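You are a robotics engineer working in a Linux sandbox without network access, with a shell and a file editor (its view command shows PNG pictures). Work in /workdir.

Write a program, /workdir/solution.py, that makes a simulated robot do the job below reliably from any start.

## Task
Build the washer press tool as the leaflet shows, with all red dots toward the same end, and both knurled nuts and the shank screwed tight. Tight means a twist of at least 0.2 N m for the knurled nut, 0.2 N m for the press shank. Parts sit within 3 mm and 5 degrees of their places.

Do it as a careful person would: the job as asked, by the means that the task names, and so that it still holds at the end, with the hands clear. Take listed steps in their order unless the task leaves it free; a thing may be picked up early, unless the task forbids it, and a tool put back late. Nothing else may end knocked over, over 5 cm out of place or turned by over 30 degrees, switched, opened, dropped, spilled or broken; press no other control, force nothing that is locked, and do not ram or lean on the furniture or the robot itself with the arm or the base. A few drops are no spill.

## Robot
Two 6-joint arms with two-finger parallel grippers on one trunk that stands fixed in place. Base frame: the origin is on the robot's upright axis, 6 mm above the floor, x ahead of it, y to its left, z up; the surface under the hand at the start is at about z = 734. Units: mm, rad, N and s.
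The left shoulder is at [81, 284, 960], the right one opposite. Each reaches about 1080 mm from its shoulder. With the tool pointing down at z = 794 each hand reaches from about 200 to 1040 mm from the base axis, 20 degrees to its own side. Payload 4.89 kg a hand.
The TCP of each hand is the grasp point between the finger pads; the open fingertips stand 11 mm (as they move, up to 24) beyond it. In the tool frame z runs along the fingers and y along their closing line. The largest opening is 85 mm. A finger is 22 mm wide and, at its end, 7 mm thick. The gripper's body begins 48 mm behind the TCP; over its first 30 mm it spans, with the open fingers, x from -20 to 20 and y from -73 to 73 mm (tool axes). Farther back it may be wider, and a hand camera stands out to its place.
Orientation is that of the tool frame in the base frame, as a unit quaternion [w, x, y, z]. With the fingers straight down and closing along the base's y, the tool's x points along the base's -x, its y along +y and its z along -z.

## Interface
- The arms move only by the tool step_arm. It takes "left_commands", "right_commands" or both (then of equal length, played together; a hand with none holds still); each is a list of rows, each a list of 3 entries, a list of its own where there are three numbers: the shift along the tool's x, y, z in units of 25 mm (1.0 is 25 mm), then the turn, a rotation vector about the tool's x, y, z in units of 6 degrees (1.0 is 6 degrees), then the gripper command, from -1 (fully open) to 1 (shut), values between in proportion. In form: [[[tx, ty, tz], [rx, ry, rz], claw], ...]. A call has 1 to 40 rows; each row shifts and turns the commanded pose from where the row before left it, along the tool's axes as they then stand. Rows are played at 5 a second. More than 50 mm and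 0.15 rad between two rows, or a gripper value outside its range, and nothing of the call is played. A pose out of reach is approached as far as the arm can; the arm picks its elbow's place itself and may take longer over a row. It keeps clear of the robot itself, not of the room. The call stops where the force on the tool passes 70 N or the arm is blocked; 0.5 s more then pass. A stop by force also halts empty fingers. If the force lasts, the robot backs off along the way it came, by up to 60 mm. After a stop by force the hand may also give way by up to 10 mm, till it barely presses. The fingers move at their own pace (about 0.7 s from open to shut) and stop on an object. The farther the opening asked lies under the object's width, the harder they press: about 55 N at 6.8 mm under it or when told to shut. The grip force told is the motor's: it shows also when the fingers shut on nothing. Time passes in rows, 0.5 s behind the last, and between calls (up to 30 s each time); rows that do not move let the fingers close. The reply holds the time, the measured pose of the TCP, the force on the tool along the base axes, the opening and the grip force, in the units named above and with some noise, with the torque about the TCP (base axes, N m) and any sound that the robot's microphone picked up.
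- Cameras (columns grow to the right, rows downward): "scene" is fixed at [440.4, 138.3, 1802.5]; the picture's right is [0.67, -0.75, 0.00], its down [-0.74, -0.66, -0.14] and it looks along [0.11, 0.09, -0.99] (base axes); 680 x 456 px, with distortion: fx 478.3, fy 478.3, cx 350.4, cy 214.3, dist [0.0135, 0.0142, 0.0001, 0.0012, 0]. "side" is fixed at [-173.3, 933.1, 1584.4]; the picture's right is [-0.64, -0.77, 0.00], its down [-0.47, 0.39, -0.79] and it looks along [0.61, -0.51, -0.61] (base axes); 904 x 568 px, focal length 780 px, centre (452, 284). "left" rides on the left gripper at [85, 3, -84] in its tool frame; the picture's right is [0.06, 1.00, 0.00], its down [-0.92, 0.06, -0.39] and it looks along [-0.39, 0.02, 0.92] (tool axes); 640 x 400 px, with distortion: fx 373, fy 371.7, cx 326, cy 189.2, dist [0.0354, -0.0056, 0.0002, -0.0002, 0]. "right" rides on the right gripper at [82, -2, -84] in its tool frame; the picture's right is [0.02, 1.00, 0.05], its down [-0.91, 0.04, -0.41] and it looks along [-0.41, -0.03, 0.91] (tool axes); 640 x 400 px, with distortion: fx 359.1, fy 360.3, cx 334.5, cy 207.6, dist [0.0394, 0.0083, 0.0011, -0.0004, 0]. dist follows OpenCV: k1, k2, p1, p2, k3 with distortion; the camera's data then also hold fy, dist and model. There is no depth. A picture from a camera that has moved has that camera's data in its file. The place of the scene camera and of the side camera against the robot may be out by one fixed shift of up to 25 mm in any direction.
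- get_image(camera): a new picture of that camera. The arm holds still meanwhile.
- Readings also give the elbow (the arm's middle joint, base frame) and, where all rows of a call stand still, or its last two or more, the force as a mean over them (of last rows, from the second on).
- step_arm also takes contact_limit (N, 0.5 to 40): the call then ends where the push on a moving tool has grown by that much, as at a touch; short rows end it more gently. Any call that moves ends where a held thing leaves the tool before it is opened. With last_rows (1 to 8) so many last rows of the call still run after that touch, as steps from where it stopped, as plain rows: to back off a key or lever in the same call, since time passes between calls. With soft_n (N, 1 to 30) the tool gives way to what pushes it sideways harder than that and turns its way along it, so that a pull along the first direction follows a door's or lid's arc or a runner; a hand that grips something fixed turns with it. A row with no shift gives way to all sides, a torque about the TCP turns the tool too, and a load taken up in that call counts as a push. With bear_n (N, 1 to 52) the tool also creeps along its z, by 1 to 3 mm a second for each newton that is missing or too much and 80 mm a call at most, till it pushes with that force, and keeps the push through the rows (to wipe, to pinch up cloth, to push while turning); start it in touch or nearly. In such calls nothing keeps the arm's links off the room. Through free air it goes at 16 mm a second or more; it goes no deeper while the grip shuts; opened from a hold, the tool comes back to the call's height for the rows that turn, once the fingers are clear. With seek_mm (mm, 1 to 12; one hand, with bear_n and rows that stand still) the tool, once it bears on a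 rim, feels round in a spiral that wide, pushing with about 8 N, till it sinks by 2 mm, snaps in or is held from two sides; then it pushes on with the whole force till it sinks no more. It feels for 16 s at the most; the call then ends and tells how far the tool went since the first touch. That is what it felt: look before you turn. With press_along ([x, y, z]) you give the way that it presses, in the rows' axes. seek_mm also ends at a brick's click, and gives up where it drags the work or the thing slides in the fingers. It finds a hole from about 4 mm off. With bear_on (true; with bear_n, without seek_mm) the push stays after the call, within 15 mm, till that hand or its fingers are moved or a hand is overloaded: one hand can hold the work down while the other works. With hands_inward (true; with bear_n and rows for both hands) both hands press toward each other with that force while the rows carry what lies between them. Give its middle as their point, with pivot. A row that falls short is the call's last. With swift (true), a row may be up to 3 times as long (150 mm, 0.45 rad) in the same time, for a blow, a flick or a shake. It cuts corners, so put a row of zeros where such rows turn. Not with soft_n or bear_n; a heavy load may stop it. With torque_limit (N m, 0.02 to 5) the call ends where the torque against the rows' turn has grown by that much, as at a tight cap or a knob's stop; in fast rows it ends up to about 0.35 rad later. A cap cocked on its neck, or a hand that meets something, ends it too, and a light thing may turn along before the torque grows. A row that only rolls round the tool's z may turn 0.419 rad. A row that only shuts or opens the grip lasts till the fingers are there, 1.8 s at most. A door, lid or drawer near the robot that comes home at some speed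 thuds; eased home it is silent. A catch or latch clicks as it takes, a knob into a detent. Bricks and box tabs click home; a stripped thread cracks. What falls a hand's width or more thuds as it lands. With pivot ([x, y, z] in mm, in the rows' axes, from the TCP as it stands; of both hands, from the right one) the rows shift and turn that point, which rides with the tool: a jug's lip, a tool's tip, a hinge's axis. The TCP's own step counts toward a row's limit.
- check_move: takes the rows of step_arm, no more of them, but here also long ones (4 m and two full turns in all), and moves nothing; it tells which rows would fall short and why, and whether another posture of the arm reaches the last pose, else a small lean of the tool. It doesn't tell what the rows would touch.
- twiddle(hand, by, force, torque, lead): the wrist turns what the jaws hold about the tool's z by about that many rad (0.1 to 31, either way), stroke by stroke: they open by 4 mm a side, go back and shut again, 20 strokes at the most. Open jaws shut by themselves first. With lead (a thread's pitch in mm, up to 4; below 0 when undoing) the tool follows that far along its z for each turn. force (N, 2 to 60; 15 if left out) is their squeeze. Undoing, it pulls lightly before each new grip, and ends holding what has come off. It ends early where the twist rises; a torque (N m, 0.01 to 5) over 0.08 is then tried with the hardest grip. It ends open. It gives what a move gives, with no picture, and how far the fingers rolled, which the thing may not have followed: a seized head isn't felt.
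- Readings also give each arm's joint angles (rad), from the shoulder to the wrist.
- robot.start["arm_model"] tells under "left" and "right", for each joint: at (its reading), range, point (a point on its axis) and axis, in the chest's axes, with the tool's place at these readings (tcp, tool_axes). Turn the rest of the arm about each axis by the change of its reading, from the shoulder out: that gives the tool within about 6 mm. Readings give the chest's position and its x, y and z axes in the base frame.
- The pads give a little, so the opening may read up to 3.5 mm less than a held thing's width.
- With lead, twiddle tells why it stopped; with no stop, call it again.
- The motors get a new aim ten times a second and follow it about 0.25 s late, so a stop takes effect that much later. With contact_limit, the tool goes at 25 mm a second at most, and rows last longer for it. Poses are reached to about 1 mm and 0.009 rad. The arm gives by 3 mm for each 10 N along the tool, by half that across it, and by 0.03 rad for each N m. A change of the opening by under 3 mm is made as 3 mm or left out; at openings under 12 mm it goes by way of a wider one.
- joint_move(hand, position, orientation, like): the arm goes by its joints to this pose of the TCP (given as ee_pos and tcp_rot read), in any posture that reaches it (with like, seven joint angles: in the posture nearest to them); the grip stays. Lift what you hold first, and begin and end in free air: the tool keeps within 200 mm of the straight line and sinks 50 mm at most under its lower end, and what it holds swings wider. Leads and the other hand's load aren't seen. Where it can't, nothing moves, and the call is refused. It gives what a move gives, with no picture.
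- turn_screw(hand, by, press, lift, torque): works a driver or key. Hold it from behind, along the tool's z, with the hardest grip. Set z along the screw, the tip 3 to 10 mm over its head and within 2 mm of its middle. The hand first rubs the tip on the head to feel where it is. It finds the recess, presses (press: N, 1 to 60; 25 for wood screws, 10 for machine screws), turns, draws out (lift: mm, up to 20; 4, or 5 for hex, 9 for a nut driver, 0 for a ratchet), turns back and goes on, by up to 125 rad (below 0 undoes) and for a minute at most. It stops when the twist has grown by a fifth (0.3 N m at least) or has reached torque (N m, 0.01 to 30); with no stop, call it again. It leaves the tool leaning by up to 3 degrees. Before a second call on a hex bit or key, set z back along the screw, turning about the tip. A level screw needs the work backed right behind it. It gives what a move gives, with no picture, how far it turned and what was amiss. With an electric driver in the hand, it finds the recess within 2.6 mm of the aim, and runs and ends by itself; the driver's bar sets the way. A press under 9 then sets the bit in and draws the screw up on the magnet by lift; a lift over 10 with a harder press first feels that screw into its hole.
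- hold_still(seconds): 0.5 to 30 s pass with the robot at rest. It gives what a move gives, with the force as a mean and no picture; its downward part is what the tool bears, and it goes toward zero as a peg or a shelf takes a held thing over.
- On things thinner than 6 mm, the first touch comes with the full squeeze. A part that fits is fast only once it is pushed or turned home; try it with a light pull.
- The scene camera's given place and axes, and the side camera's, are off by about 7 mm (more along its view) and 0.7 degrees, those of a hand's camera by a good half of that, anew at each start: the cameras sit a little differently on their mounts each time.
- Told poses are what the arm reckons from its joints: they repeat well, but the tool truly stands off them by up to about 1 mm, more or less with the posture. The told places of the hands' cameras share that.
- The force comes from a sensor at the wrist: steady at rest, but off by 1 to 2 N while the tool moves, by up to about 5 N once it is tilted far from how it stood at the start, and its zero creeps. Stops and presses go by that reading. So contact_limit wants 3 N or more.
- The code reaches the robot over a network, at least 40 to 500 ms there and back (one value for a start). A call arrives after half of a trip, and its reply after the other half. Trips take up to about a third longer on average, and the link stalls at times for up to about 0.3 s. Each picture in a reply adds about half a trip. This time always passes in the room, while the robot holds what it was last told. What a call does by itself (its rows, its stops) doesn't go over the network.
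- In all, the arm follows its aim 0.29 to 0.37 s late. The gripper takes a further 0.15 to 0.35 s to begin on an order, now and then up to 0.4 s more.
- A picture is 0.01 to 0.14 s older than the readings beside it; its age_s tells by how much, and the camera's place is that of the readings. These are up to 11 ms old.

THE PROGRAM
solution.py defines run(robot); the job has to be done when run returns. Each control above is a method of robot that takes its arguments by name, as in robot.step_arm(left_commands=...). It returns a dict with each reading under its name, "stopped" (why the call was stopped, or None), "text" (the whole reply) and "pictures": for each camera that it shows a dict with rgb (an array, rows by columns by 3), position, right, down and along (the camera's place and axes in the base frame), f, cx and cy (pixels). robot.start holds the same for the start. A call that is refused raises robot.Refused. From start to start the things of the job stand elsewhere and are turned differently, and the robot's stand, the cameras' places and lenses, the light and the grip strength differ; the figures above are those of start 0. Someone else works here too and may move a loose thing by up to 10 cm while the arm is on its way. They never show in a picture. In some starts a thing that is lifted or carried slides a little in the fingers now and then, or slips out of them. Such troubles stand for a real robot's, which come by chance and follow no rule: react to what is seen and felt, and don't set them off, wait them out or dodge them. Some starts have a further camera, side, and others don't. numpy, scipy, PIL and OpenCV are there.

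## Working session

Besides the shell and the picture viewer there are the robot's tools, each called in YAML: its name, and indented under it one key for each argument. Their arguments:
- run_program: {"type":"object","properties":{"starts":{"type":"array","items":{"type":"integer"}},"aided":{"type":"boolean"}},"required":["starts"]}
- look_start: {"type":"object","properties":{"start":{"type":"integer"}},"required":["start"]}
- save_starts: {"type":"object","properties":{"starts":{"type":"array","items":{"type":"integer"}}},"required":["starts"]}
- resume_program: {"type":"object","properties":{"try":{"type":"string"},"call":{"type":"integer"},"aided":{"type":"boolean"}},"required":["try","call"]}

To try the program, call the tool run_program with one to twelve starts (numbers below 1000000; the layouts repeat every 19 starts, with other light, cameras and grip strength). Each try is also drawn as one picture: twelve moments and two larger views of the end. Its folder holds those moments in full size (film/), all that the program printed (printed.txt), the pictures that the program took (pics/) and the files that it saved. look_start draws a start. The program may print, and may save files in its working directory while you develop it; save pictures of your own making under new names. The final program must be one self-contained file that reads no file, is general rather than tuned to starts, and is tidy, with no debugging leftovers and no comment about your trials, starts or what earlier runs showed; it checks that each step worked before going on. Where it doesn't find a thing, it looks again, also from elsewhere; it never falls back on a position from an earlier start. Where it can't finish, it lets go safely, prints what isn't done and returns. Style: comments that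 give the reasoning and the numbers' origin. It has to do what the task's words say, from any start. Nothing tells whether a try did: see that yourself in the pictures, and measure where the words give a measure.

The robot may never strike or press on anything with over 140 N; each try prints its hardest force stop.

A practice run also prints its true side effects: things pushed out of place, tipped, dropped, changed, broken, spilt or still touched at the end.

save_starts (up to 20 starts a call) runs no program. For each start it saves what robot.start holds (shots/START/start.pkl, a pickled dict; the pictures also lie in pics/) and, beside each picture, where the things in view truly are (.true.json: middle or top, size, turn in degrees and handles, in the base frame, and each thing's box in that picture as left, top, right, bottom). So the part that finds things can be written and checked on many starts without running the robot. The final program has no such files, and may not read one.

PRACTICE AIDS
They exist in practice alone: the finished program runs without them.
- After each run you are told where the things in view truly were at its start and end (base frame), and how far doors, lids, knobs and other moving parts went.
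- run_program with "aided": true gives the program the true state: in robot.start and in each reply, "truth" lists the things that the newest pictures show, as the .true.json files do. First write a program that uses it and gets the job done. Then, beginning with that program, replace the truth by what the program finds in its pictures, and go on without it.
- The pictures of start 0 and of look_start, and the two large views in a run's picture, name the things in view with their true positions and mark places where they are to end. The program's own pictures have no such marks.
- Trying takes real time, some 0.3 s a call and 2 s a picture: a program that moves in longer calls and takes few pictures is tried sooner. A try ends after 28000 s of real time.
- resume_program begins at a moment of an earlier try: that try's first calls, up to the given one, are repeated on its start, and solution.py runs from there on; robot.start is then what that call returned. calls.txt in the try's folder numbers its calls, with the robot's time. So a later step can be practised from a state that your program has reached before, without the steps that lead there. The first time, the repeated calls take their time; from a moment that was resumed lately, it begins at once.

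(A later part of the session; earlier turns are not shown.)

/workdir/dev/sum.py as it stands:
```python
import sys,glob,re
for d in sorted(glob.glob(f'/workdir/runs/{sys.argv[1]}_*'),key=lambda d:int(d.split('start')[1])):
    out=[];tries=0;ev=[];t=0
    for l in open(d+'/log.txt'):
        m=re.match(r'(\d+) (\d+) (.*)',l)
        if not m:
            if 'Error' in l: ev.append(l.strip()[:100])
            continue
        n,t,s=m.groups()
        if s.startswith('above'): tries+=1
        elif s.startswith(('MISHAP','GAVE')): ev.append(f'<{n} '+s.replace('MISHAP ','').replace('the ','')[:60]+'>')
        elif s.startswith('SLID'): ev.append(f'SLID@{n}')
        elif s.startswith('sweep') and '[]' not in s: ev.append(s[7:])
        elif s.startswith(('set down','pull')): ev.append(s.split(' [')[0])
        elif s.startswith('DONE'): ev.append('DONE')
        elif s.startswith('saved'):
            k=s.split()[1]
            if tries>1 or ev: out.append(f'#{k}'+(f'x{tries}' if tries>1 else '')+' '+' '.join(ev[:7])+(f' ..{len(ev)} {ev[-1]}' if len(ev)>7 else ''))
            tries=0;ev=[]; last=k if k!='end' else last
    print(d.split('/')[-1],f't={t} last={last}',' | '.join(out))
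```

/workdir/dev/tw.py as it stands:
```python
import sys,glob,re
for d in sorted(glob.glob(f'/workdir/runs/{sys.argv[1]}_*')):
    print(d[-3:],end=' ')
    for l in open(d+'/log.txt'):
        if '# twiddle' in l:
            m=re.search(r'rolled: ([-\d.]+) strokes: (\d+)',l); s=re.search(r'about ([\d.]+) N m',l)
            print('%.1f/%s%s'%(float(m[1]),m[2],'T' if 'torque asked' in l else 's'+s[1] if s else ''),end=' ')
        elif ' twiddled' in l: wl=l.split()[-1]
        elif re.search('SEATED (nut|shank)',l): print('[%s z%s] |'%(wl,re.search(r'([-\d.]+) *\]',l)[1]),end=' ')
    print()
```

run_program:
  starts: [96,97,98,99,101,103,106,107,109,110,111,112]

```text
start 96: the program ran to its end; ended at 2239 s after 774 calls; force stops 0; side effects: none; picture: runs/030_start96/film.png
truly, at the start (base frame, mm): press tool bolster middle [802.0, 0.0, 776.0], turned -72.0 degrees; die plate middle [798.0, 336.0, 771.0], turned -54.0 degrees; stripper plate middle [749.0, 234.0, 769.0], turned -120.0 degrees; punch plate middle [878.0, 259.0, 778.0], turned -105.0 degrees; backing plate middle [728.0, 419.0, 765.0], turned 105.0 degrees; locating dowel middle [682.0, -235.0, 781.0], turned -103.0 degrees; small die ring middle [630.0, -64.0, 752.0], turned -152.0 degrees; strip guide middle [689.0, 274.0, 768.0], turned -120.0 degrees; guide pillar middle [906.0, -247.0, 814.0], turned 33.0 degrees; urethane spring middle [783.0, -217.0, 788.0], turned 148.0 degrees; small punch middle [839.0, -413.0, 789.0], turned 93.0 degrees; locating dowel middle [684.0, -288.0, 781.0], turned -178.0 degrees; large die ring middle [941.0, -235.0, 764.0], turned 173.0 degrees; strip guide middle [645.0, 300.0, 768.0], turned -120.0 degrees; guide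 pillar middle [891.0, -296.0, 814.0], turned -37.0 degrees; urethane spring middle [819.0, -319.0, 788.0], turned 8.0 degrees
truly, at the end (base frame, mm): press tool bolster middle [802.0, 0.0, 776.0], turned -73.0 degrees; die plate middle [802.0, 0.0, 774.0], turned -73.0 degrees; stripper plate middle [802.0, 0.0, 795.0], turned -73.0 degrees; punch plate middle [802.0, 0.0, 851.0], turned -72.0 degrees; backing plate middle [802.0, 0.0, 856.0], turned -72.0 degrees; locating dowel middle [772.0, 27.0, 779.0], turned -86.0 degrees; small die ring middle [796.0, 18.0, 774.0], turned -148.0 degrees; strip guide middle [783.0, -6.0, 786.0], turned 107.0 degrees; guide pillar middle [782.0, 63.0, 805.0], turned 64.0 degrees; urethane spring middle [782.0, 63.0, 798.0], turned 135.0 degrees; small punch middle [796.0, 18.0, 824.0], turned -147.0 degrees; locating dowel middle [832.0, -26.0, 779.0], turned -161.0 degrees; large die ring middle [807.0, -18.0, 774.0], turned -174.0 degrees; strip guide middle [822.0, 6.0, 786.0], turned 107.0 degrees; guide pillar middle [822.0, -63.0, 805.0], turned -27.0 degrees; urethane spring middle [823.0, -63.0, 798.0], turned 7.0 degrees
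done []

start 97: the program ran to its end; ended at 1869 s after 787 calls; force stops 0; side effects: none; picture: runs/030_start97/film.png
truly, at the start (base frame, mm): press tool bolster middle [737.0, -49.0, 773.0], turned -77.0 degrees; die plate middle [699.0, 277.0, 768.0], turned -94.0 degrees; stripper plate middle [692.0, 167.0, 766.0], turned -94.0 degrees; punch plate middle [867.0, 244.0, 770.0], turned 118.0 degrees; backing plate middle [562.0, 13.0, 749.0], turned -21.0 degrees; locating dowel middle [585.0, -246.0, 777.0], turned -110.0 degrees; small die ring middle [539.0, -378.0, 748.0], turned -177.0 degrees; strip guide middle [620.0, 177.0, 765.0], turned -94.0 degrees; guide pillar middle [819.0, -285.0, 810.0], turned -46.0 degrees; urethane spring middle [619.0, -432.0, 784.0], turned -166.0 degrees; small punch middle [729.0, -446.0, 785.0], turned 20.0 degrees; locating dowel middle [592.0, -286.0, 777.0], turned -80.0 degrees; large die ring middle [781.0, -440.0, 761.0], turned -40.0 degrees; strip guide middle [569.0, 180.0, 765.0], turned -94.0 degrees; guide pillar middle [794.0, -363.0, 810.0], turned 83.0 degrees; urethane spring middle [722.0, -335.0, 784.0], turned -30.0 degrees
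truly, at the end (base frame, mm): press tool bolster middle [737.0, -49.0, 773.0], turned -77.0 degrees; die plate middle [737.0, -49.0, 771.0], turned -77.0 degrees; stripper plate middle [742.0, -50.0, 805.0], turned -69.0 degrees; punch plate middle [867.0, 244.0, 770.0], turned 118.0 degrees; backing plate middle [562.0, 13.0, 749.0], turned -21.0 degrees; locating dowel middle [764.0, -78.0, 775.0], turned -96.0 degrees; small die ring middle [732.0, -31.0, 771.0], turned -151.0 degrees; strip guide middle [716.0, -54.0, 782.0], turned -77.0 degrees; guide pillar middle [819.0, -285.0, 810.0], turned -46.0 degrees; urethane spring middle [619.0, -432.0, 784.0], turned -166.0 degrees; small punch middle [729.0, -446.0, 785.0], turned 20.0 degrees; locating dowel middle [709.0, -21.0, 775.0], turned -65.0 degrees; large die ring middle [741.0, -67.0, 771.0], turned -47.0 degrees; strip guide middle [756.0, -45.0, 782.0], turned -77.0 degrees; guide pillar middle [794.0, -363.0, 810.0], turned 83.0 degrees; urethane spring middle [722.0, -335.0, 784.0], turned -30.0 degrees
gave up no stripper plate is in sight

start 98: the program ran to its end; ended at 2166 s after 813 calls; force stops 0; side effects: none; picture: runs/030_start98/film.png
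truly, at the start (base frame, mm): press tool bolster middle [691.0, 71.0, 761.0], turned -87.0 degrees; die plate middle [593.0, 350.0, 758.0], turned -84.0 degrees; stripper plate middle [604.0, 239.0, 756.0], turned -84.0 degrees; punch plate middle [720.0, 310.0, 764.0], turned 116.0 degrees; backing plate middle [541.0, 448.0, 739.0], turned 7.0 degrees; locating dowel middle [587.0, -205.0, 765.0], turned 171.0 degrees; small die ring middle [856.0, -128.0, 738.0], turned 123.0 degrees; strip guide middle [535.0, 237.0, 755.0], turned -84.0 degrees; guide pillar middle [755.0, -185.0, 796.0], turned -145.0 degrees; urethane spring middle [818.0, -75.0, 761.0], turned -78.0 degrees; small punch middle [759.0, -314.0, 773.0], turned -125.0 degrees; locating dowel middle [575.0, -261.0, 765.0], turned 145.0 degrees; large die ring middle [881.0, -275.0, 738.0], turned -12.0 degrees; strip guide middle [485.0, 233.0, 755.0], turned -84.0 degrees; guide pillar middle [805.0, -228.0, 796.0], turned 162.0 degrees; urethane spring middle [730.0, -236.0, 772.0], turned 169.0 degrees
truly, at the end (base frame, mm): press tool bolster middle [690.0, 72.0, 761.0], turned -88.0 degrees; die plate middle [690.0, 72.0, 760.0], turned -88.0 degrees; stripper plate middle [690.0, 72.0, 779.0], turned -88.0 degrees; punch plate middle [690.0, 72.0, 832.0], turned -88.0 degrees; backing plate middle [690.0, 72.0, 836.0], turned -88.0 degrees; locating dowel middle [711.0, 41.0, 763.0], turned -167.0 degrees; small die ring middle [689.0, 90.0, 760.0], turned 125.0 degrees; strip guide middle [671.0, 72.0, 770.0], turned -88.0 degrees; guide pillar middle [693.0, 10.0, 789.0], turned -134.0 degrees; urethane spring middle [688.0, 135.0, 782.0], turned -20.0 degrees; small punch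 middle [689.0, 90.0, 806.0], turned -43.0 degrees; locating dowel middle [670.0, 104.0, 763.0], turned 178.0 degrees; large die ring middle [691.0, 55.0, 760.0], turned -11.0 degrees; strip guide middle [710.0, 73.0, 770.0], turned -88.0 degrees; guide pillar middle [688.0, 134.0, 789.0], turned -164.0 degrees; urethane spring middle [692.0, 10.0, 782.0], turned 151.0 degrees
done []

start 99: the program ran to its end; ended at 2049 s after 759 calls; force stops 0; side effects: none; picture: runs/030_start99/film.png
truly, at the start (base frame, mm): press tool bolster middle [740.0, 65.0, 762.0], turned -57.0 degrees; die plate middle [711.0, 316.0, 757.0], turned -109.0 degrees; stripper plate middle [701.0, 422.0, 755.0], turned 169.0 degrees; punch plate middle [594.0, 536.0, 753.0], turned 177.0 degrees; backing plate middle [567.0, 131.0, 739.0], turned 93.0 degrees; locating dowel middle [645.0, -128.0, 767.0], turned 127.0 degrees; small die ring middle [918.0, -82.0, 738.0], turned 88.0 degrees; strip guide middle [625.0, 316.0, 754.0], turned -86.0 degrees; guide pillar middle [823.0, -110.0, 800.0], turned 60.0 degrees; urethane spring middle [939.0, -214.0, 761.0], turned -34.0 degrees; small punch middle [795.0, -257.0, 775.0], turned 78.0 degrees; locating dowel middle [622.0, -199.0, 767.0], turned 91.0 degrees; large die ring middle [592.0, -34.0, 738.0], turned -169.0 degrees; strip guide middle [574.0, 312.0, 754.0], turned -86.0 degrees; guide pillar middle [860.0, -167.0, 800.0], turned -87.0 degrees; urethane spring middle [791.0, -197.0, 774.0], turned -62.0 degrees
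truly, at the end (base frame, mm): press tool bolster middle [740.0, 65.0, 762.0], turned -57.0 degrees; die plate middle [740.0, 65.0, 760.0], turned -57.0 degrees; stripper plate middle [740.0, 65.0, 781.0], turned -57.0 degrees; punch plate middle [739.0, 66.0, 837.0], turned -57.0 degrees; backing plate middle [739.0, 66.0, 842.0], turned -57.0 degrees; locating dowel middle [704.0, 83.0, 765.0], turned 140.0 degrees; small die ring middle [730.0, 81.0, 760.0], turned 128.0 degrees; strip guide middle [757.0, 76.0, 772.0], turned -57.0 degrees; guide pillar middle [704.0, 121.0, 791.0], turned 78.0 degrees; urethane spring middle [704.0, 121.0, 784.0], turned -28.0 degrees; small punch middle [729.0, 81.0, 810.0], turned 21.0 degrees; locating dowel middle [775.0, 47.0, 765.0], turned 115.0 degrees; large die ring middle [750.0, 49.0, 760.0], turned -158.0 degrees; strip guide middle [722.0, 54.0, 772.0], turned -57.0 degrees; guide pillar middle [775.0, 10.0, 791.0], turned -80.0 degrees; urethane spring middle [774.0, 9.0, 784.0], turned -60.0 degrees
done []

start 101: the program ran to its end; ended at 1893 s after 749 calls; force stops 0; side effects: none; picture: runs/030_start101/film.png
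truly, at the start (base frame, mm): press tool bolster middle [694.0, -106.0, 771.0], turned -77.0 degrees; die plate middle [738.0, 210.0, 766.0], turned -12.0 degrees; stripper plate middle [738.0, 97.0, 764.0], turned -94.0 degrees; punch plate middle [872.0, 75.0, 770.0], turned 87.0 degrees; backing plate middle [634.0, 222.0, 759.0], turned -117.0 degrees; locating dowel middle [540.0, -273.0, 775.0], turned 40.0 degrees; small die ring middle [634.0, -321.0, 759.0], turned -26.0 degrees; strip guide middle [668.0, 108.0, 763.0], turned -119.0 degrees; guide pillar middle [725.0, -354.0, 808.0], turned -12.0 degrees; urethane spring middle [778.0, -447.0, 770.0], turned 75.0 degrees; small punch middle [609.0, -500.0, 784.0], turned 136.0 degrees; locating dowel middle [498.0, -332.0, 775.0], turned 179.0 degrees; large die ring middle [534.0, -243.0, 746.0], turned 151.0 degrees; strip guide middle [619.0, 111.0, 763.0], turned -94.0 degrees; guide pillar middle [710.0, -416.0, 808.0], turned 147.0 degrees; urethane spring middle [634.0, -385.0, 783.0], turned 141.0 degrees
truly, at the end (base frame, mm): press tool bolster middle [694.0, -106.0, 771.0], turned -77.0 degrees; die plate middle [694.0, -106.0, 769.0], turned -77.0 degrees; stripper plate middle [694.0, -106.0, 790.0], turned -77.0 degrees; punch plate middle [694.0, -107.0, 846.0], turned -76.0 degrees; backing plate middle [694.0, -106.0, 851.0], turned -79.0 degrees; locating dowel middle [722.0, -135.0, 773.0], turned 53.0 degrees; small die ring middle [690.0, -88.0, 769.0], turned -61.0 degrees; strip guide middle [714.0, -101.0, 780.0], turned -77.0 degrees; guide pillar middle [679.0, -42.0, 800.0], turned 18.0 degrees; urethane spring middle [679.0, -42.0, 793.0], turned 78.0 degrees;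 small punch middle [690.0, -88.0, 819.0], turned -101.0 degrees; locating dowel middle [666.0, -77.0, 773.0], turned -159.0 degrees; large die ring middle [698.0, -124.0, 769.0], turned 90.0 degrees; strip guide middle [674.0, -110.0, 780.0], turned -77.0 degrees; guide pillar middle [709.0, -171.0, 800.0], turned 170.0 degrees; urethane spring middle [709.0, -171.0, 793.0], turned 144.0 degrees
done []

start 103: the program ran to its end; ended at 2117 s after 798 calls; force stops 0; side effects: none; picture: runs/030_start103/film.png
truly, at the start (base frame, mm): press tool bolster middle [885.0, 30.0, 778.0], turned -85.0 degrees; die plate middle [852.0, 413.0, 774.0], turned -85.0 degrees; stripper plate middle [877.0, 290.0, 772.0], turned -100.0 degrees; punch plate middle [971.0, 434.0, 781.0], turned 171.0 degrees; backing plate middle [700.0, 149.0, 754.0], turned -149.0 degrees; locating dowel middle [720.0, -184.0, 782.0], turned 44.0 degrees; small die ring middle [935.0, -380.0, 753.0], turned -4.0 degrees; strip guide middle [790.0, 294.0, 771.0], turned -85.0 degrees; guide pillar middle [918.0, -170.0, 815.0], turned 47.0 degrees; urethane spring middle [742.0, -73.0, 777.0], turned 152.0 degrees; small punch middle [860.0, -296.0, 790.0], turned -95.0 degrees; locating dowel middle [728.0, -236.0, 782.0], turned 37.0 degrees; large die ring middle [698.0, -236.0, 766.0], turned 95.0 degrees; strip guide middle [738.0, 290.0, 771.0], turned -85.0 degrees; guide pillar middle [913.0, -206.0, 815.0], turned -123.0 degrees; urethane spring middle [841.0, -227.0, 789.0], turned 93.0 degrees
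truly, at the end (base frame, mm): press tool bolster middle [850.0, 45.0, 778.0], turned -92.0 degrees; die plate middle [849.0, 45.0, 776.0], turned -92.0 degrees; stripper plate middle [849.0, 45.0, 797.0], turned -92.0 degrees; punch plate middle [849.0, 45.0, 853.0], turned -93.0 degrees; backing plate middle [849.0, 45.0, 858.0], turned -93.0 degrees; locating dowel middle [869.0, 10.0, 780.0], turned 51.0 degrees; small die ring middle [850.0, 64.0, 776.0], turned 7.0 degrees; strip guide middle [829.0, 46.0, 787.0], turned -92.0 degrees; guide pillar middle [852.0, 111.0, 807.0], turned 65.0 degrees; urethane spring middle [847.0, -21.0, 800.0], turned 120.0 degrees; small punch middle [850.0, 63.0, 826.0], turned -3.0 degrees; locating dowel middle [830.0, 80.0, 780.0], turned 66.0 degrees; large die ring middle [849.0, 26.0, 776.0], turned 83.0 degrees; strip guide middle [870.0, 44.0, 787.0], turned -92.0 degrees; guide pillar middle [846.0, -21.0, 807.0], turned -160.0 degrees; urethane spring middle [852.0, 111.0, 800.0], turned 42.0 degrees
done []

start 106: the program ran to its end; ended at 1715 s after 671 calls; force stops 0; side effects: none; picture: runs/030_start106/film.png
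truly, at the start (base frame, mm): press tool bolster middle [662.0, -76.0, 781.0], turned -106.0 degrees; die plate middle [667.0, 223.0, 775.0], turned -105.0 degrees; stripper plate middle [640.0, 119.0, 773.0], turned -105.0 degrees; punch plate middle [820.0, 195.0, 777.0], turned -95.0 degrees; backing plate middle [535.0, -22.0, 758.0], turned 24.0 degrees; locating dowel middle [479.0, -364.0, 786.0], turned -142.0 degrees; small die ring middle [686.0, -263.0, 757.0], turned -57.0 degrees; strip guide middle [574.0, 130.0, 772.0], turned 90.0 degrees; guide pillar middle [704.0, -357.0, 819.0], turned 100.0 degrees; urethane spring middle [837.0, -42.0, 780.0], turned 129.0 degrees; small punch middle [612.0, -518.0, 794.0], turned -113.0 degrees; locating dowel middle [465.0, -397.0, 786.0], turned 107.0 degrees; large die ring middle [811.0, -512.0, 757.0], turned 99.0 degrees; strip guide middle [529.0, 137.0, 772.0], turned -90.0 degrees; guide pillar middle [706.0, -421.0, 819.0], turned -65.0 degrees; urethane spring middle [657.0, -412.0, 793.0], turned -91.0 degrees
truly, at the end (base frame, mm): press tool bolster middle [662.0, -76.0, 781.0], turned -106.0 degrees; die plate middle [662.0, -77.0, 779.0], turned -106.0 degrees; stripper plate middle [663.0, -76.0, 800.0], turned -106.0 degrees; punch plate middle [662.0, -76.0, 857.0], turned -107.0 degrees; backing plate middle [662.0, -76.0, 861.0], turned -105.0 degrees; locating dowel middle [673.0, -115.0, 784.0], turned -118.0 degrees; small die ring middle [668.0, -59.0, 779.0], turned -67.0 degrees; strip guide middle [643.0, -71.0, 791.0], turned 74.0 degrees; guide pillar middle [681.0, -12.0, 811.0], turned 140.0 degrees; urethane spring middle [681.0, -12.0, 803.0], turned 171.0 degrees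; small punch middle [668.0, -58.0, 829.0], turned -17.0 degrees; locating dowel middle [652.0, -38.0, 784.0], turned 153.0 degrees; large die ring middle [657.0, -94.0, 779.0], turned 102.0 degrees; strip guide middle [683.0, -82.0, 791.0], turned -106.0 degrees; guide pillar middle [643.0, -140.0, 811.0], turned -39.0 degrees; urethane spring middle [643.0, -140.0, 803.0], turned -116.0 degrees
done []

start 107: the program ran to its end; ended at 2072 s after 727 calls; force stops 0; side effects: none; picture: runs/030_start107/film.png
truly, at the start (base frame, mm): press tool bolster middle [712.0, 147.0, 765.0], turned -70.0 degrees; die plate middle [696.0, 478.0, 763.0], turned -82.0 degrees; stripper plate middle [711.0, 362.0, 762.0], turned -82.0 degrees; punch plate middle [869.0, 493.0, 763.0], turned -107.0 degrees; backing plate middle [571.0, 216.0, 744.0], turned 31.0 degrees; locating dowel middle [619.0, -66.0, 769.0], turned -111.0 degrees; small die ring middle [566.0, -34.0, 743.0], turned -178.0 degrees; strip guide middle [640.0, 358.0, 761.0], turned -82.0 degrees; guide pillar middle [789.0, -40.0, 799.0], turned 104.0 degrees; urethane spring middle [625.0, -310.0, 764.0], turned 111.0 degrees; small punch middle [773.0, -217.0, 777.0], turned 99.0 degrees; locating dowel middle [634.0, -138.0, 769.0], turned -135.0 degrees; large die ring middle [607.0, 126.0, 743.0], turned 82.0 degrees; strip guide middle [589.0, 351.0, 761.0], turned -82.0 degrees; guide pillar middle [807.0, -90.0, 799.0], turned -19.0 degrees; urethane spring middle [761.0, -125.0, 776.0], turned 106.0 degrees
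truly, at the end (base frame, mm): press tool bolster middle [712.0, 147.0, 765.0], turned -70.0 degrees; die plate middle [712.0, 147.0, 763.0], turned -70.0 degrees; stripper plate middle [712.0, 147.0, 782.0], turned -70.0 degrees; punch plate middle [711.0, 147.0, 833.0], turned -69.0 degrees; backing plate middle [711.0, 147.0, 838.0], turned -69.0 degrees; locating dowel middle [740.0, 124.0, 767.0], turned -101.0 degrees; small die ring middle [706.0, 163.0, 763.0], turned 177.0 degrees; strip guide middle [694.0, 140.0, 774.0], turned -70.0 degrees; guide pillar middle [732.0, 91.0, 792.0], turned 110.0 degrees; urethane spring middle [732.0, 90.0, 785.0], turned 113.0 degrees; small punch middle [705.0, 163.0, 809.0], turned -159.0 degrees; locating dowel middle [683.0, 170.0, 767.0], turned -115.0 degrees; large die ring middle [717.0, 131.0, 763.0], turned 71.0 degrees; strip guide middle [729.0, 153.0, 774.0], turned -70.0 degrees; guide pillar middle [690.0, 203.0, 792.0], turned 16.0 degrees; urethane spring middle [691.0, 203.0, 785.0], turned 126.0 degrees
done []

start 109: the program ran to its end; ended at 2163 s after 792 calls; force stops 0; side effects: none; picture: runs/030_start109/film.png
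truly, at the start (base frame, mm): press tool bolster middle [755.0, 135.0, 763.0], turned -81.0 degrees; die plate middle [700.0, 469.0, 758.0], turned -21.0 degrees; stripper plate middle [759.0, 367.0, 756.0], turned 161.0 degrees; punch plate middle [870.0, 186.0, 753.0], turned -88.0 degrees; backing plate middle [577.0, 500.0, 746.0], turned 168.0 degrees; locating dowel middle [650.0, -92.0, 767.0], turned 154.0 degrees; small die ring middle [635.0, -166.0, 751.0], turned 87.0 degrees; strip guide middle [685.0, 335.0, 755.0], turned -61.0 degrees; guide pillar middle [864.0, -73.0, 800.0], turned -11.0 degrees; urethane spring middle [625.0, -26.0, 762.0], turned -167.0 degrees; small punch middle [793.0, -229.0, 775.0], turned -98.0 degrees; locating dowel middle [659.0, -172.0, 767.0], turned 179.0 degrees; large die ring middle [844.0, -330.0, 738.0], turned 1.0 degrees; strip guide middle [640.0, 310.0, 755.0], turned -61.0 degrees; guide pillar middle [848.0, -169.0, 800.0], turned -38.0 degrees; urethane spring middle [771.0, -153.0, 774.0], turned 25.0 degrees
truly, at the end (base frame, mm): press tool bolster middle [756.0, 136.0, 763.0], turned -81.0 degrees; die plate middle [756.0, 135.0, 761.0], turned -81.0 degrees; stripper plate middle [756.0, 136.0, 782.0], turned -81.0 degrees; punch plate middle [755.0, 136.0, 838.0], turned -80.0 degrees; backing plate middle [756.0, 136.0, 842.0], turned -80.0 degrees; locating dowel middle [781.0, 105.0, 765.0], turned 173.0 degrees; small die ring middle [752.0, 154.0, 761.0], turned 174.0 degrees; strip guide middle [735.0, 132.0, 772.0], turned -81.0 degrees; guide pillar middle [745.0, 201.0, 792.0], turned 9.0 degrees; urethane spring middle [767.0, 71.0, 785.0], turned -146.0 degrees; small punch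 middle [752.0, 154.0, 811.0], turned 3.0 degrees; locating dowel middle [730.0, 166.0, 765.0], turned -152.0 degrees; large die ring middle [758.0, 117.0, 761.0], turned 10.0 degrees; strip guide middle [776.0, 139.0, 772.0], turned -81.0 degrees; guide pillar middle [766.0, 71.0, 792.0], turned -14.0 degrees; urethane spring middle [745.0, 201.0, 785.0], turned 44.0 degrees
done []

start 110: the program ran to its end; ended at 2256 s after 778 calls; force stops 0; side effects: none; picture: runs/030_start110/film.png
truly, at the start (base frame, mm): press tool bolster middle [716.0, -28.0, 765.0], turned -89.0 degrees; die plate middle [772.0, 203.0, 763.0], turned 32.0 degrees; stripper plate middle [724.0, 322.0, 761.0], turned 46.0 degrees; punch plate middle [911.0, 241.0, 756.0], turned 100.0 degrees; backing plate middle [612.0, 343.0, 755.0], turned 109.0 degrees; locating dowel middle [547.0, -240.0, 769.0], turned -117.0 degrees; small die ring middle [462.0, -305.0, 742.0], turned 15.0 degrees; strip guide middle [694.0, 201.0, 760.0], turned -82.0 degrees; guide pillar middle [748.0, -279.0, 800.0], turned 41.0 degrees; urethane spring middle [750.0, -220.0, 764.0], turned 128.0 degrees; small punch middle [632.0, -415.0, 776.0], turned -110.0 degrees; locating dowel middle [532.0, -294.0, 769.0], turned -10.0 degrees; large die ring middle [499.0, -128.0, 742.0], turned -78.0 degrees; strip guide middle [646.0, 195.0, 760.0], turned -82.0 degrees; guide pillar middle [725.0, -353.0, 800.0], turned 112.0 degrees; urethane spring middle [675.0, -343.0, 775.0], turned 179.0 degrees
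truly, at the end (base frame, mm): press tool bolster middle [716.0, -28.0, 765.0], turned -91.0 degrees; die plate middle [716.0, -28.0, 763.0], turned -91.0 degrees; stripper plate middle [715.0, -28.0, 782.0], turned -91.0 degrees; punch plate middle [715.0, -27.0, 835.0], turned -90.0 degrees; backing plate middle [715.0, -27.0, 839.0], turned -90.0 degrees; locating dowel middle [697.0, 4.0, 767.0], turned -98.0 degrees; small die ring middle [716.0, -10.0, 763.0], turned 71.0 degrees; strip guide middle [696.0, -27.0, 774.0], turned -91.0 degrees; guide pillar middle [715.0, -89.0, 792.0], turned 66.0 degrees; urethane spring middle [715.0, -89.0, 785.0], turned 102.0 degrees; small punch middle [716.0, -10.0, 809.0], turned -6.0 degrees; locating dowel middle [734.0, -60.0, 767.0], turned 18.0 degrees; large die ring middle [715.0, -45.0, 763.0], turned -105.0 degrees; strip guide middle [735.0, -28.0, 774.0], turned -91.0 degrees; guide pillar middle [716.0, 34.0, 792.0], turned 156.0 degrees; urethane spring middle [716.0, 34.0, 785.0], turned 169.0 degrees
done []

start 111: the program ran to its end; ended at 2072 s after 797 calls; force stops 0; side effects: none; picture: runs/030_start111/film.png
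truly, at the start (base frame, mm): press tool bolster middle [858.0, 22.0, 766.0], turned -83.0 degrees; die plate middle [781.0, 353.0, 761.0], turned -88.0 degrees; stripper plate middle [786.0, 237.0, 759.0], turned -88.0 degrees; punch plate middle [939.0, 352.0, 764.0], turned -73.0 degrees; backing plate middle [659.0, 418.0, 751.0], turned 48.0 degrees; locating dowel middle [727.0, -214.0, 771.0], turned 153.0 degrees; small die ring middle [755.0, 32.0, 742.0], turned -147.0 degrees; strip guide middle [713.0, 256.0, 758.0], turned 89.0 degrees; guide pillar middle [958.0, -198.0, 803.0], turned -49.0 degrees; urethane spring middle [875.0, -414.0, 778.0], turned -170.0 degrees; small punch middle [902.0, -358.0, 779.0], turned 148.0 degrees; locating dowel middle [725.0, -282.0, 771.0], turned -158.0 degrees; large die ring middle [838.0, -404.0, 754.0], turned -156.0 degrees; strip guide middle [662.0, 238.0, 758.0], turned -88.0 degrees; guide pillar middle [971.0, -276.0, 803.0], turned -96.0 degrees; urethane spring middle [856.0, -298.0, 778.0], turned 163.0 degrees
truly, at the end (base frame, mm): press tool bolster middle [843.0, 32.0, 766.0], turned -90.0 degrees; die plate middle [843.0, 32.0, 764.0], turned -90.0 degrees; stripper plate middle [843.0, 32.0, 785.0], turned -90.0 degrees; punch plate middle [843.0, 32.0, 841.0], turned -90.0 degrees; backing plate middle [843.0, 31.0, 845.0], turned -90.0 degrees; locating dowel middle [823.0, 66.0, 769.0], turned 163.0 degrees; small die ring middle [843.0, 50.0, 764.0], turned -134.0 degrees; strip guide middle [823.0, 32.0, 776.0], turned 90.0 degrees; guide pillar middle [844.0, 97.0, 795.0], turned -23.0 degrees; urethane spring middle [844.0, 97.0, 788.0], turned -91.0 degrees; small punch middle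 [843.0, 50.0, 814.0], turned -133.0 degrees; locating dowel middle [864.0, -2.0, 769.0], turned -138.0 degrees; large die ring middle [843.0, 13.0, 764.0], turned -145.0 degrees; strip guide middle [864.0, 32.0, 776.0], turned -90.0 degrees; guide pillar middle [843.0, -34.0, 795.0], turned -68.0 degrees; urethane spring middle [843.0, -34.0, 788.0], turned 143.0 degrees
done []

start 112: the program ran to its end; ended at 2553 s after 794 calls; force stops 0; side effects: none; picture: runs/030_start112/film.png
truly, at the start (base frame, mm): press tool bolster middle [859.0, -46.0, 777.0], turned -65.0 degrees; die plate middle [878.0, 282.0, 772.0], turned -84.0 degrees; stripper plate middle [891.0, 164.0, 770.0], turned -84.0 degrees; punch plate middle [1042.0, 318.0, 767.0], turned 114.0 degrees; backing plate middle [710.0, -21.0, 753.0], turned -142.0 degrees; locating dowel middle [686.0, -229.0, 781.0], turned -11.0 degrees; small die ring middle [686.0, -144.0, 752.0], turned 28.0 degrees; strip guide middle [824.0, 162.0, 769.0], turned -84.0 degrees; guide pillar middle [911.0, -281.0, 814.0], turned 31.0 degrees; urethane spring middle [719.0, -196.0, 776.0], turned -103.0 degrees; small punch middle [813.0, -436.0, 789.0], turned 99.0 degrees; locating dowel middle [689.0, -292.0, 781.0], turned -98.0 degrees; large die ring middle [622.0, -412.0, 752.0], turned 40.0 degrees; strip guide middle [777.0, 158.0, 769.0], turned -84.0 degrees; guide pillar middle [903.0, -316.0, 814.0], turned 166.0 degrees; urethane spring middle [834.0, -359.0, 788.0], turned -30.0 degrees
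truly, at the end (base frame, mm): press tool bolster middle [848.0, -47.0, 777.0], turned -56.0 degrees; die plate middle [849.0, -47.0, 775.0], turned -56.0 degrees; stripper plate middle [849.0, -48.0, 796.0], turned -57.0 degrees; punch plate middle [848.0, -47.0, 852.0], turned -57.0 degrees; backing plate middle [848.0, -47.0, 856.0], turned -57.0 degrees; locating dowel middle [812.0, -30.0, 779.0], turned -7.0 degrees; small die ring middle [838.0, -32.0, 775.0], turned 81.0 degrees; strip guide middle [831.0, -59.0, 786.0], turned -56.0 degrees; guide pillar middle [884.0, -103.0, 806.0], turned 10.0 degrees; urethane spring middle [884.0, -103.0, 799.0], turned -100.0 degrees; small punch middle [838.0, -32.0, 824.0], turned 55.0 degrees; locating dowel middle [884.0, -64.0, 779.0], turned -83.0 degrees; large die ring middle [859.0, -62.0, 775.0], turned 79.0 degrees; strip guide middle [865.0, -36.0, 786.0], turned -56.0 degrees; guide pillar middle [812.0, 8.0, 806.0], turned -169.0 degrees; urethane spring middle [813.0, 8.0, 799.0], turned -7.0 degrees
done []
```

```bash
cd /workdir; python3 dev/sum.py 030; python3 dev/tw.py 030; sed -n '/saved 6/,$p' runs/030_start97/log.txt | cut -c1-220 | head -120
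```

```text
030_start96 t=2239 last=18 #3 set down pillar | #9 set down nut | #18 set down shank set down shank <717 shank has moved> <723 shank is no longer where it was> | #end DONE
030_start97 t=1869 last=6 #0 <120 right hand did not arrive: stopped in row 5 (right hand): he> | #5 <323 right hand did not arrive: stopped in row 4 (right hand): he> | #end <403 left hand did not arrive: stopped in row 17 (left hand): hel> missing ['stripper plate'] <567 fingers can't get at stripper plate> missing ['stripper plate'] <714 stripper plate is no longer where it was> <726 fingers can't get at stripper plate> <786 no stripper plate is in sight> ..15 <786 GAVE UP no stripper plate is in sight>
030_start98 t=2166 last=18 #9 set down nut set down nut | #18 set down shank <729 shank is no longer where it was> <753 shank has moved> set down shank | #end DONE
030_start99 t=2049 last=18 #2 <192 left hand did not arrive: stopped in row 4 (left hand): held> | #9 <412 fingers met something beside nut> set down nut | #18 set down shank | #end DONE
030_start101 t=1893 last=18 #9 set down nut | #18 set down shank set down shank | #end DONE
030_start103 t=2117 last=18 #0 pull | #4 <283 fingers closed to 6 mm, which is not small ring's width> | #9 set down nut | #18 set down shank | #end DONE
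030_start106 t=1714 last=18 #18 set down shank | #end DONE
030_start107 t=2072 last=18 #3 <223 large ring has moved> <228 large ring is no longer where it was> | #18 set down shank | #end DONE
030_start109 t=2163 last=18 #4 <252 left hand did not arrive: stopped in row 10 (left hand): hel> | #15 <595 large punch did not come along> | #17 <667 backing plate has moved> <672 backing plate is no longer where it was> | #18 set down shank set down shank | #end DONE
030_start110 t=2256 last=18 #9 set down nut | #14 SLID@579 | #15x3 SLID@632 | #18 SLID@719 set down shank | #end DONE
030_start111 t=2072 last=18 #0 pull | #4 <278 small ring has moved> <283 small ring is no longer where it was> | #9 set down nut | #18 SLID@725 set down shank set down shank | #end DONE
030_start112 t=2553 last=18 #0 pull | #8 set down nut | #9 set down nut | #14 set down punch plate SLID@630 | #18 set down shank | #end DONE
101 16.2/6 15.7/6 4.0/4T 0.0/2T [1.02 z0.51] | 16.2/6 15.7/6 4.0/4T 0.0/2T [1.04 z0.44] | 16.2/6 5.4/4T 0.0/2T [-0.25 z-1.47] | 
103 16.2/6 15.7/6 3.2/4T 0.0/2T [0.43 z0.75] | 16.2/6 15.7/6 3.2/4T 0.0/2T [1.06 z0.67] | 16.1/6 9.8/6T 0.0/2T [-0.25 z-0.39] | 
106 16.1/6 14.8/7T 0.0/2T [0.87 z0.59] | 16.2/6 14.8/7T 0.0/2T [1.32 z0.25] | 16.2/6 4.0/4T 0.1/2T [-0.48 z-0.76] | 
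107 16.1/6 15.7/6 6.7/5T 0.0/2T [-0.43 z0.21] | 16.1/6 15.7/6 6.6/5T 0.0/2T [0.21 z0.5] | 16.2/6 10.8/6T 0.0/2T [-1.18 z-0.27] | 
109 16.2/6 13.4/7T 0.0/2T [1.12 z0.45] | 16.1/6 13.4/7T 0.0/2T [0.35 z0.67] | 16.2/6 6.3/5T 0.0/2T [-0.27 z-0.31] | 
110 16.2/6 15.7/6 7.3/5s0.32 9.0/8s0.32 6.5/3 4.0/2 0.0/2T [-3.0 z0.4] | 16.2/6 15.7/6 4.6/4s0.29 14.8/7s0.30 5.0/4 4.0/3 2.5/4T [-3.4 z-0.1] | 16.2/6 11.7/6T 0.1/2T [-1.12 z-1.21] | 
111 16.1/6 15.7/6 2.2/3T 0.0/2T [1.55 z0.37] | 16.2/6 15.7/6 1.8/3T 0.0/2T [0.01 z0.48] | 16.1/6 10.7/6T 0.0/2T [-0.25 z-0.53] | 
112 16.2/6 12.5/6 5.7/7 6.3/5T 5.1/5T 5.0/5 4.0/4 0.3/2T [-3.48 z0.3] | 16.2/6 15.7/6 8.6/6 3.5/5T 5.0/5 4.0/3 0.0/2T [-3.21 z0.59] | 16.1/6 2.3/3T 0.3/2T [0.04 z-0.37] | 
t96 16.1/6 15.7/6 3.9/4T 3.7/5T [1.11 z0.33] | 16.2/6 15.7/6 3.5/4T 6.0/7T 4.1/5T 5.2/4T 3.0/4T [-2.45 z0.41] | 16.1/6 5.5/4T 0.2/2T [-0.73 z-0.99] | 
t97 
t98 16.1/6 15.7/6 6.7/5T 0.0/2T [0.8 z0.61] | 16.1/6 15.7/6 6.7/5T 0.0/2T [-0.2 z0.52] | 16.2/6 2.2/3T 0.0/2T [-0.32 z-0.76] | 
t99 16.1/6 15.7/6 5.5/4T 0.0/2T [0.73 z0.45] | 16.1/6 15.7/6 5.3/4T 0.0/2T [1.52 z0.33] | 16.1/6 4.4/4T 0.0/2T [-1.29 z-1.28] | 
388 754 saved 6 cpu 82.22 wall min 16.01
393 768 measure stripper plate [ 0.14  0.08 -0.05] [0.89]
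393 768 take stripper plate left cost 0.35 at [692.47 167.79 765.42] tilt 0.0 lean 0.0
398 775 last look [-0.35 -0.02  0.19] 0.86
400 780 gripped -0.07 [-0.2  0.3 -0.8]
401 780 load [-0.01  0.06 22.34] [-0.11 -0.62  0.  ] 0.84
403 788   # step_arm {} | stopped in row 17 (left hand): the held thing left the tool; the commanded pose is now the measured one
403 788 MISHAP the left hand did not arrive: stopped in row 17 (left hand): the held thing left the tool; the commanded pose is now the measured one
416 815 bolster [ 0.02  0.09 -0.12] 0.02 0.67
416 815 searched near [736.69 -51.46 827.72] missing ['stripper plate']
424 860 close look [736.19 -33.96 777.58] ['stripper plate']
432 888 close look [754.19 -87.96 785.82] ['stripper plate']
442 921 close look [569.69 150.54 753.15] ['stripper plate']
450 947 close look [718.19 159.54 753.15] ['stripper plate']
458 971 close look [619.19 141.54 753.15] ['stripper plate']
466 997 close look [664.19 164.04 753.15] ['stripper plate']
516 1072 bolster [ 0.34  0.68 -0.61] -0.0 0.63
516 1072 found shank [ 668.07 -448.96  765.74] [ 0.08  1.   -0.03] 0.16
516 1072 found pillar [ 819.06 -286.3   809.2 ] [-0.  0.  1.] 0.14
516 1072 sweep: missing ['stripper plate']
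525 1123 close look [779.8  -76.97 785.21] ['stripper plate']
533 1153 close look [734.8  -99.47 785.21] ['stripper plate']
542 1182 close look [622.3  197.53 753.15] ['stripper plate']
550 1207 close look [568.3  202.03 753.15] ['stripper plate']
558 1231 close look [914.8  530.53 740.78] ['stripper plate']
567 1252 found stripper plate [ 587.68 -407.92  747.89] [ 0.01  0.01 -1.  ] 0.19
567 1252 close look [ 559.3  -450.47  740.78] []
567 1252 MISHAP the fingers can't get at the stripper plate
579 1282 measure spring [-0.05  0.04  0.54] [0.74]
579 1282 measure nut [ 0.01 -0.09  0.13] [0.75 0.5  0.75 0.5  0.45 0.45 0.44 0.44 0.44]
579 1282 measure small punch [-0.25  0.04  0.15] [0.66 0.37]
579 1282 measure shank [-0.09  0.02  0.33] [0.6  0.45 0.6  0.6  0.32 0.29 0.18 0.25 0.43]
579 1282 searched near [ 587.68 -407.92  747.89] missing ['stripper plate']
587 1320 close look [ 749.18 -340.92  753.15] ['stripper plate']
595 1344 close look [ 627.68 -268.92  753.15] ['stripper plate']
603 1371 close look [ 650.18 -457.92  740.78] ['stripper plate']
611 1396 close look [ 560.18 -444.42  753.15] ['stripper plate']
619 1419 close look [ 573.68 -259.92  753.15] ['stripper plate']
627 1441 close look [ 569.18 -336.42  753.15] ['stripper plate']
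676 1508 bolster [-0.04 -0.14 -0.19] 0.01 0.64
676 1508 found shank [ 667.99 -448.78  765.75] [ 0.07  1.   -0.02] 0.16
676 1508 found pillar [ 819.14 -286.37  809.34] [-0.  0.  1.] 0.12
676 1508 found pillar socket [ 819.16 -286.76  765.73] [-0. -0.  1.] 0.2
676 1508 sweep: missing ['stripper plate']
685 1559 close look [779.69 -76.77 785.02] ['stripper plate']
693 1588 close look [734.69 -99.27 785.02] ['stripper plate']
702 1617 close look [622.19 197.73 753.15] ['stripper plate']
710 1641 found stripper plate [529.08 272.36 764.76] [-1.    0.04 -0.08] 0.18
710 1641 close look [568.19 202.23 753.15] []
714 1656 measure stripper plate [ 1.68 -0.19 -5.81] [0.27]
714 1656 MISHAP the stripper plate is no longer where it was
726 1677 found stripper plate [565.58 156.11 746.2 ] [ 0.01 -0.04 -1.  ] 0.22
726 1677 searched near [529.08 272.36 764.76] missing []
726 1677 MISHAP the fingers can't get at the stripper plate
738 1710 measure backing plate [-0.28  0.49  1.06] [0.82]
738 1710 searched near [565.58 156.11 746.2 ] missing ['stripper plate']
746 1738 close look [619.08 196.11 753.15] ['stripper plate']
754 1762 close look [569.58 155.61 753.15] ['stripper plate']
762 1788 close look [668.58 169.11 753.15] ['stripper plate']
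770 1814 close look [677.58 268.11 753.15] ['stripper plate']
778 1837 close look [560.58 205.11 753.15] ['stripper plate']
786 1861 close look [727.08 277.11 753.15] ['stripper plate']
786 1861 MISHAP no stripper plate is in sight
786 1861 MISHAP no stripper plate is in sight
786 1861 MISHAP no stripper plate is in sight
786 1861 MISHAP no stripper plate is in sight
786 1861 MISHAP no stripper plate is in sight
786 1861 MISHAP no stripper plate is in sight
786 1861 MISHAP no stripper plate is in sight
786 1861 MISHAP no stripper plate is in sight
786 1861 GAVE UP no stripper plate is in sight
787 1869 saved end cpu 610.36 wall min 35.33
```

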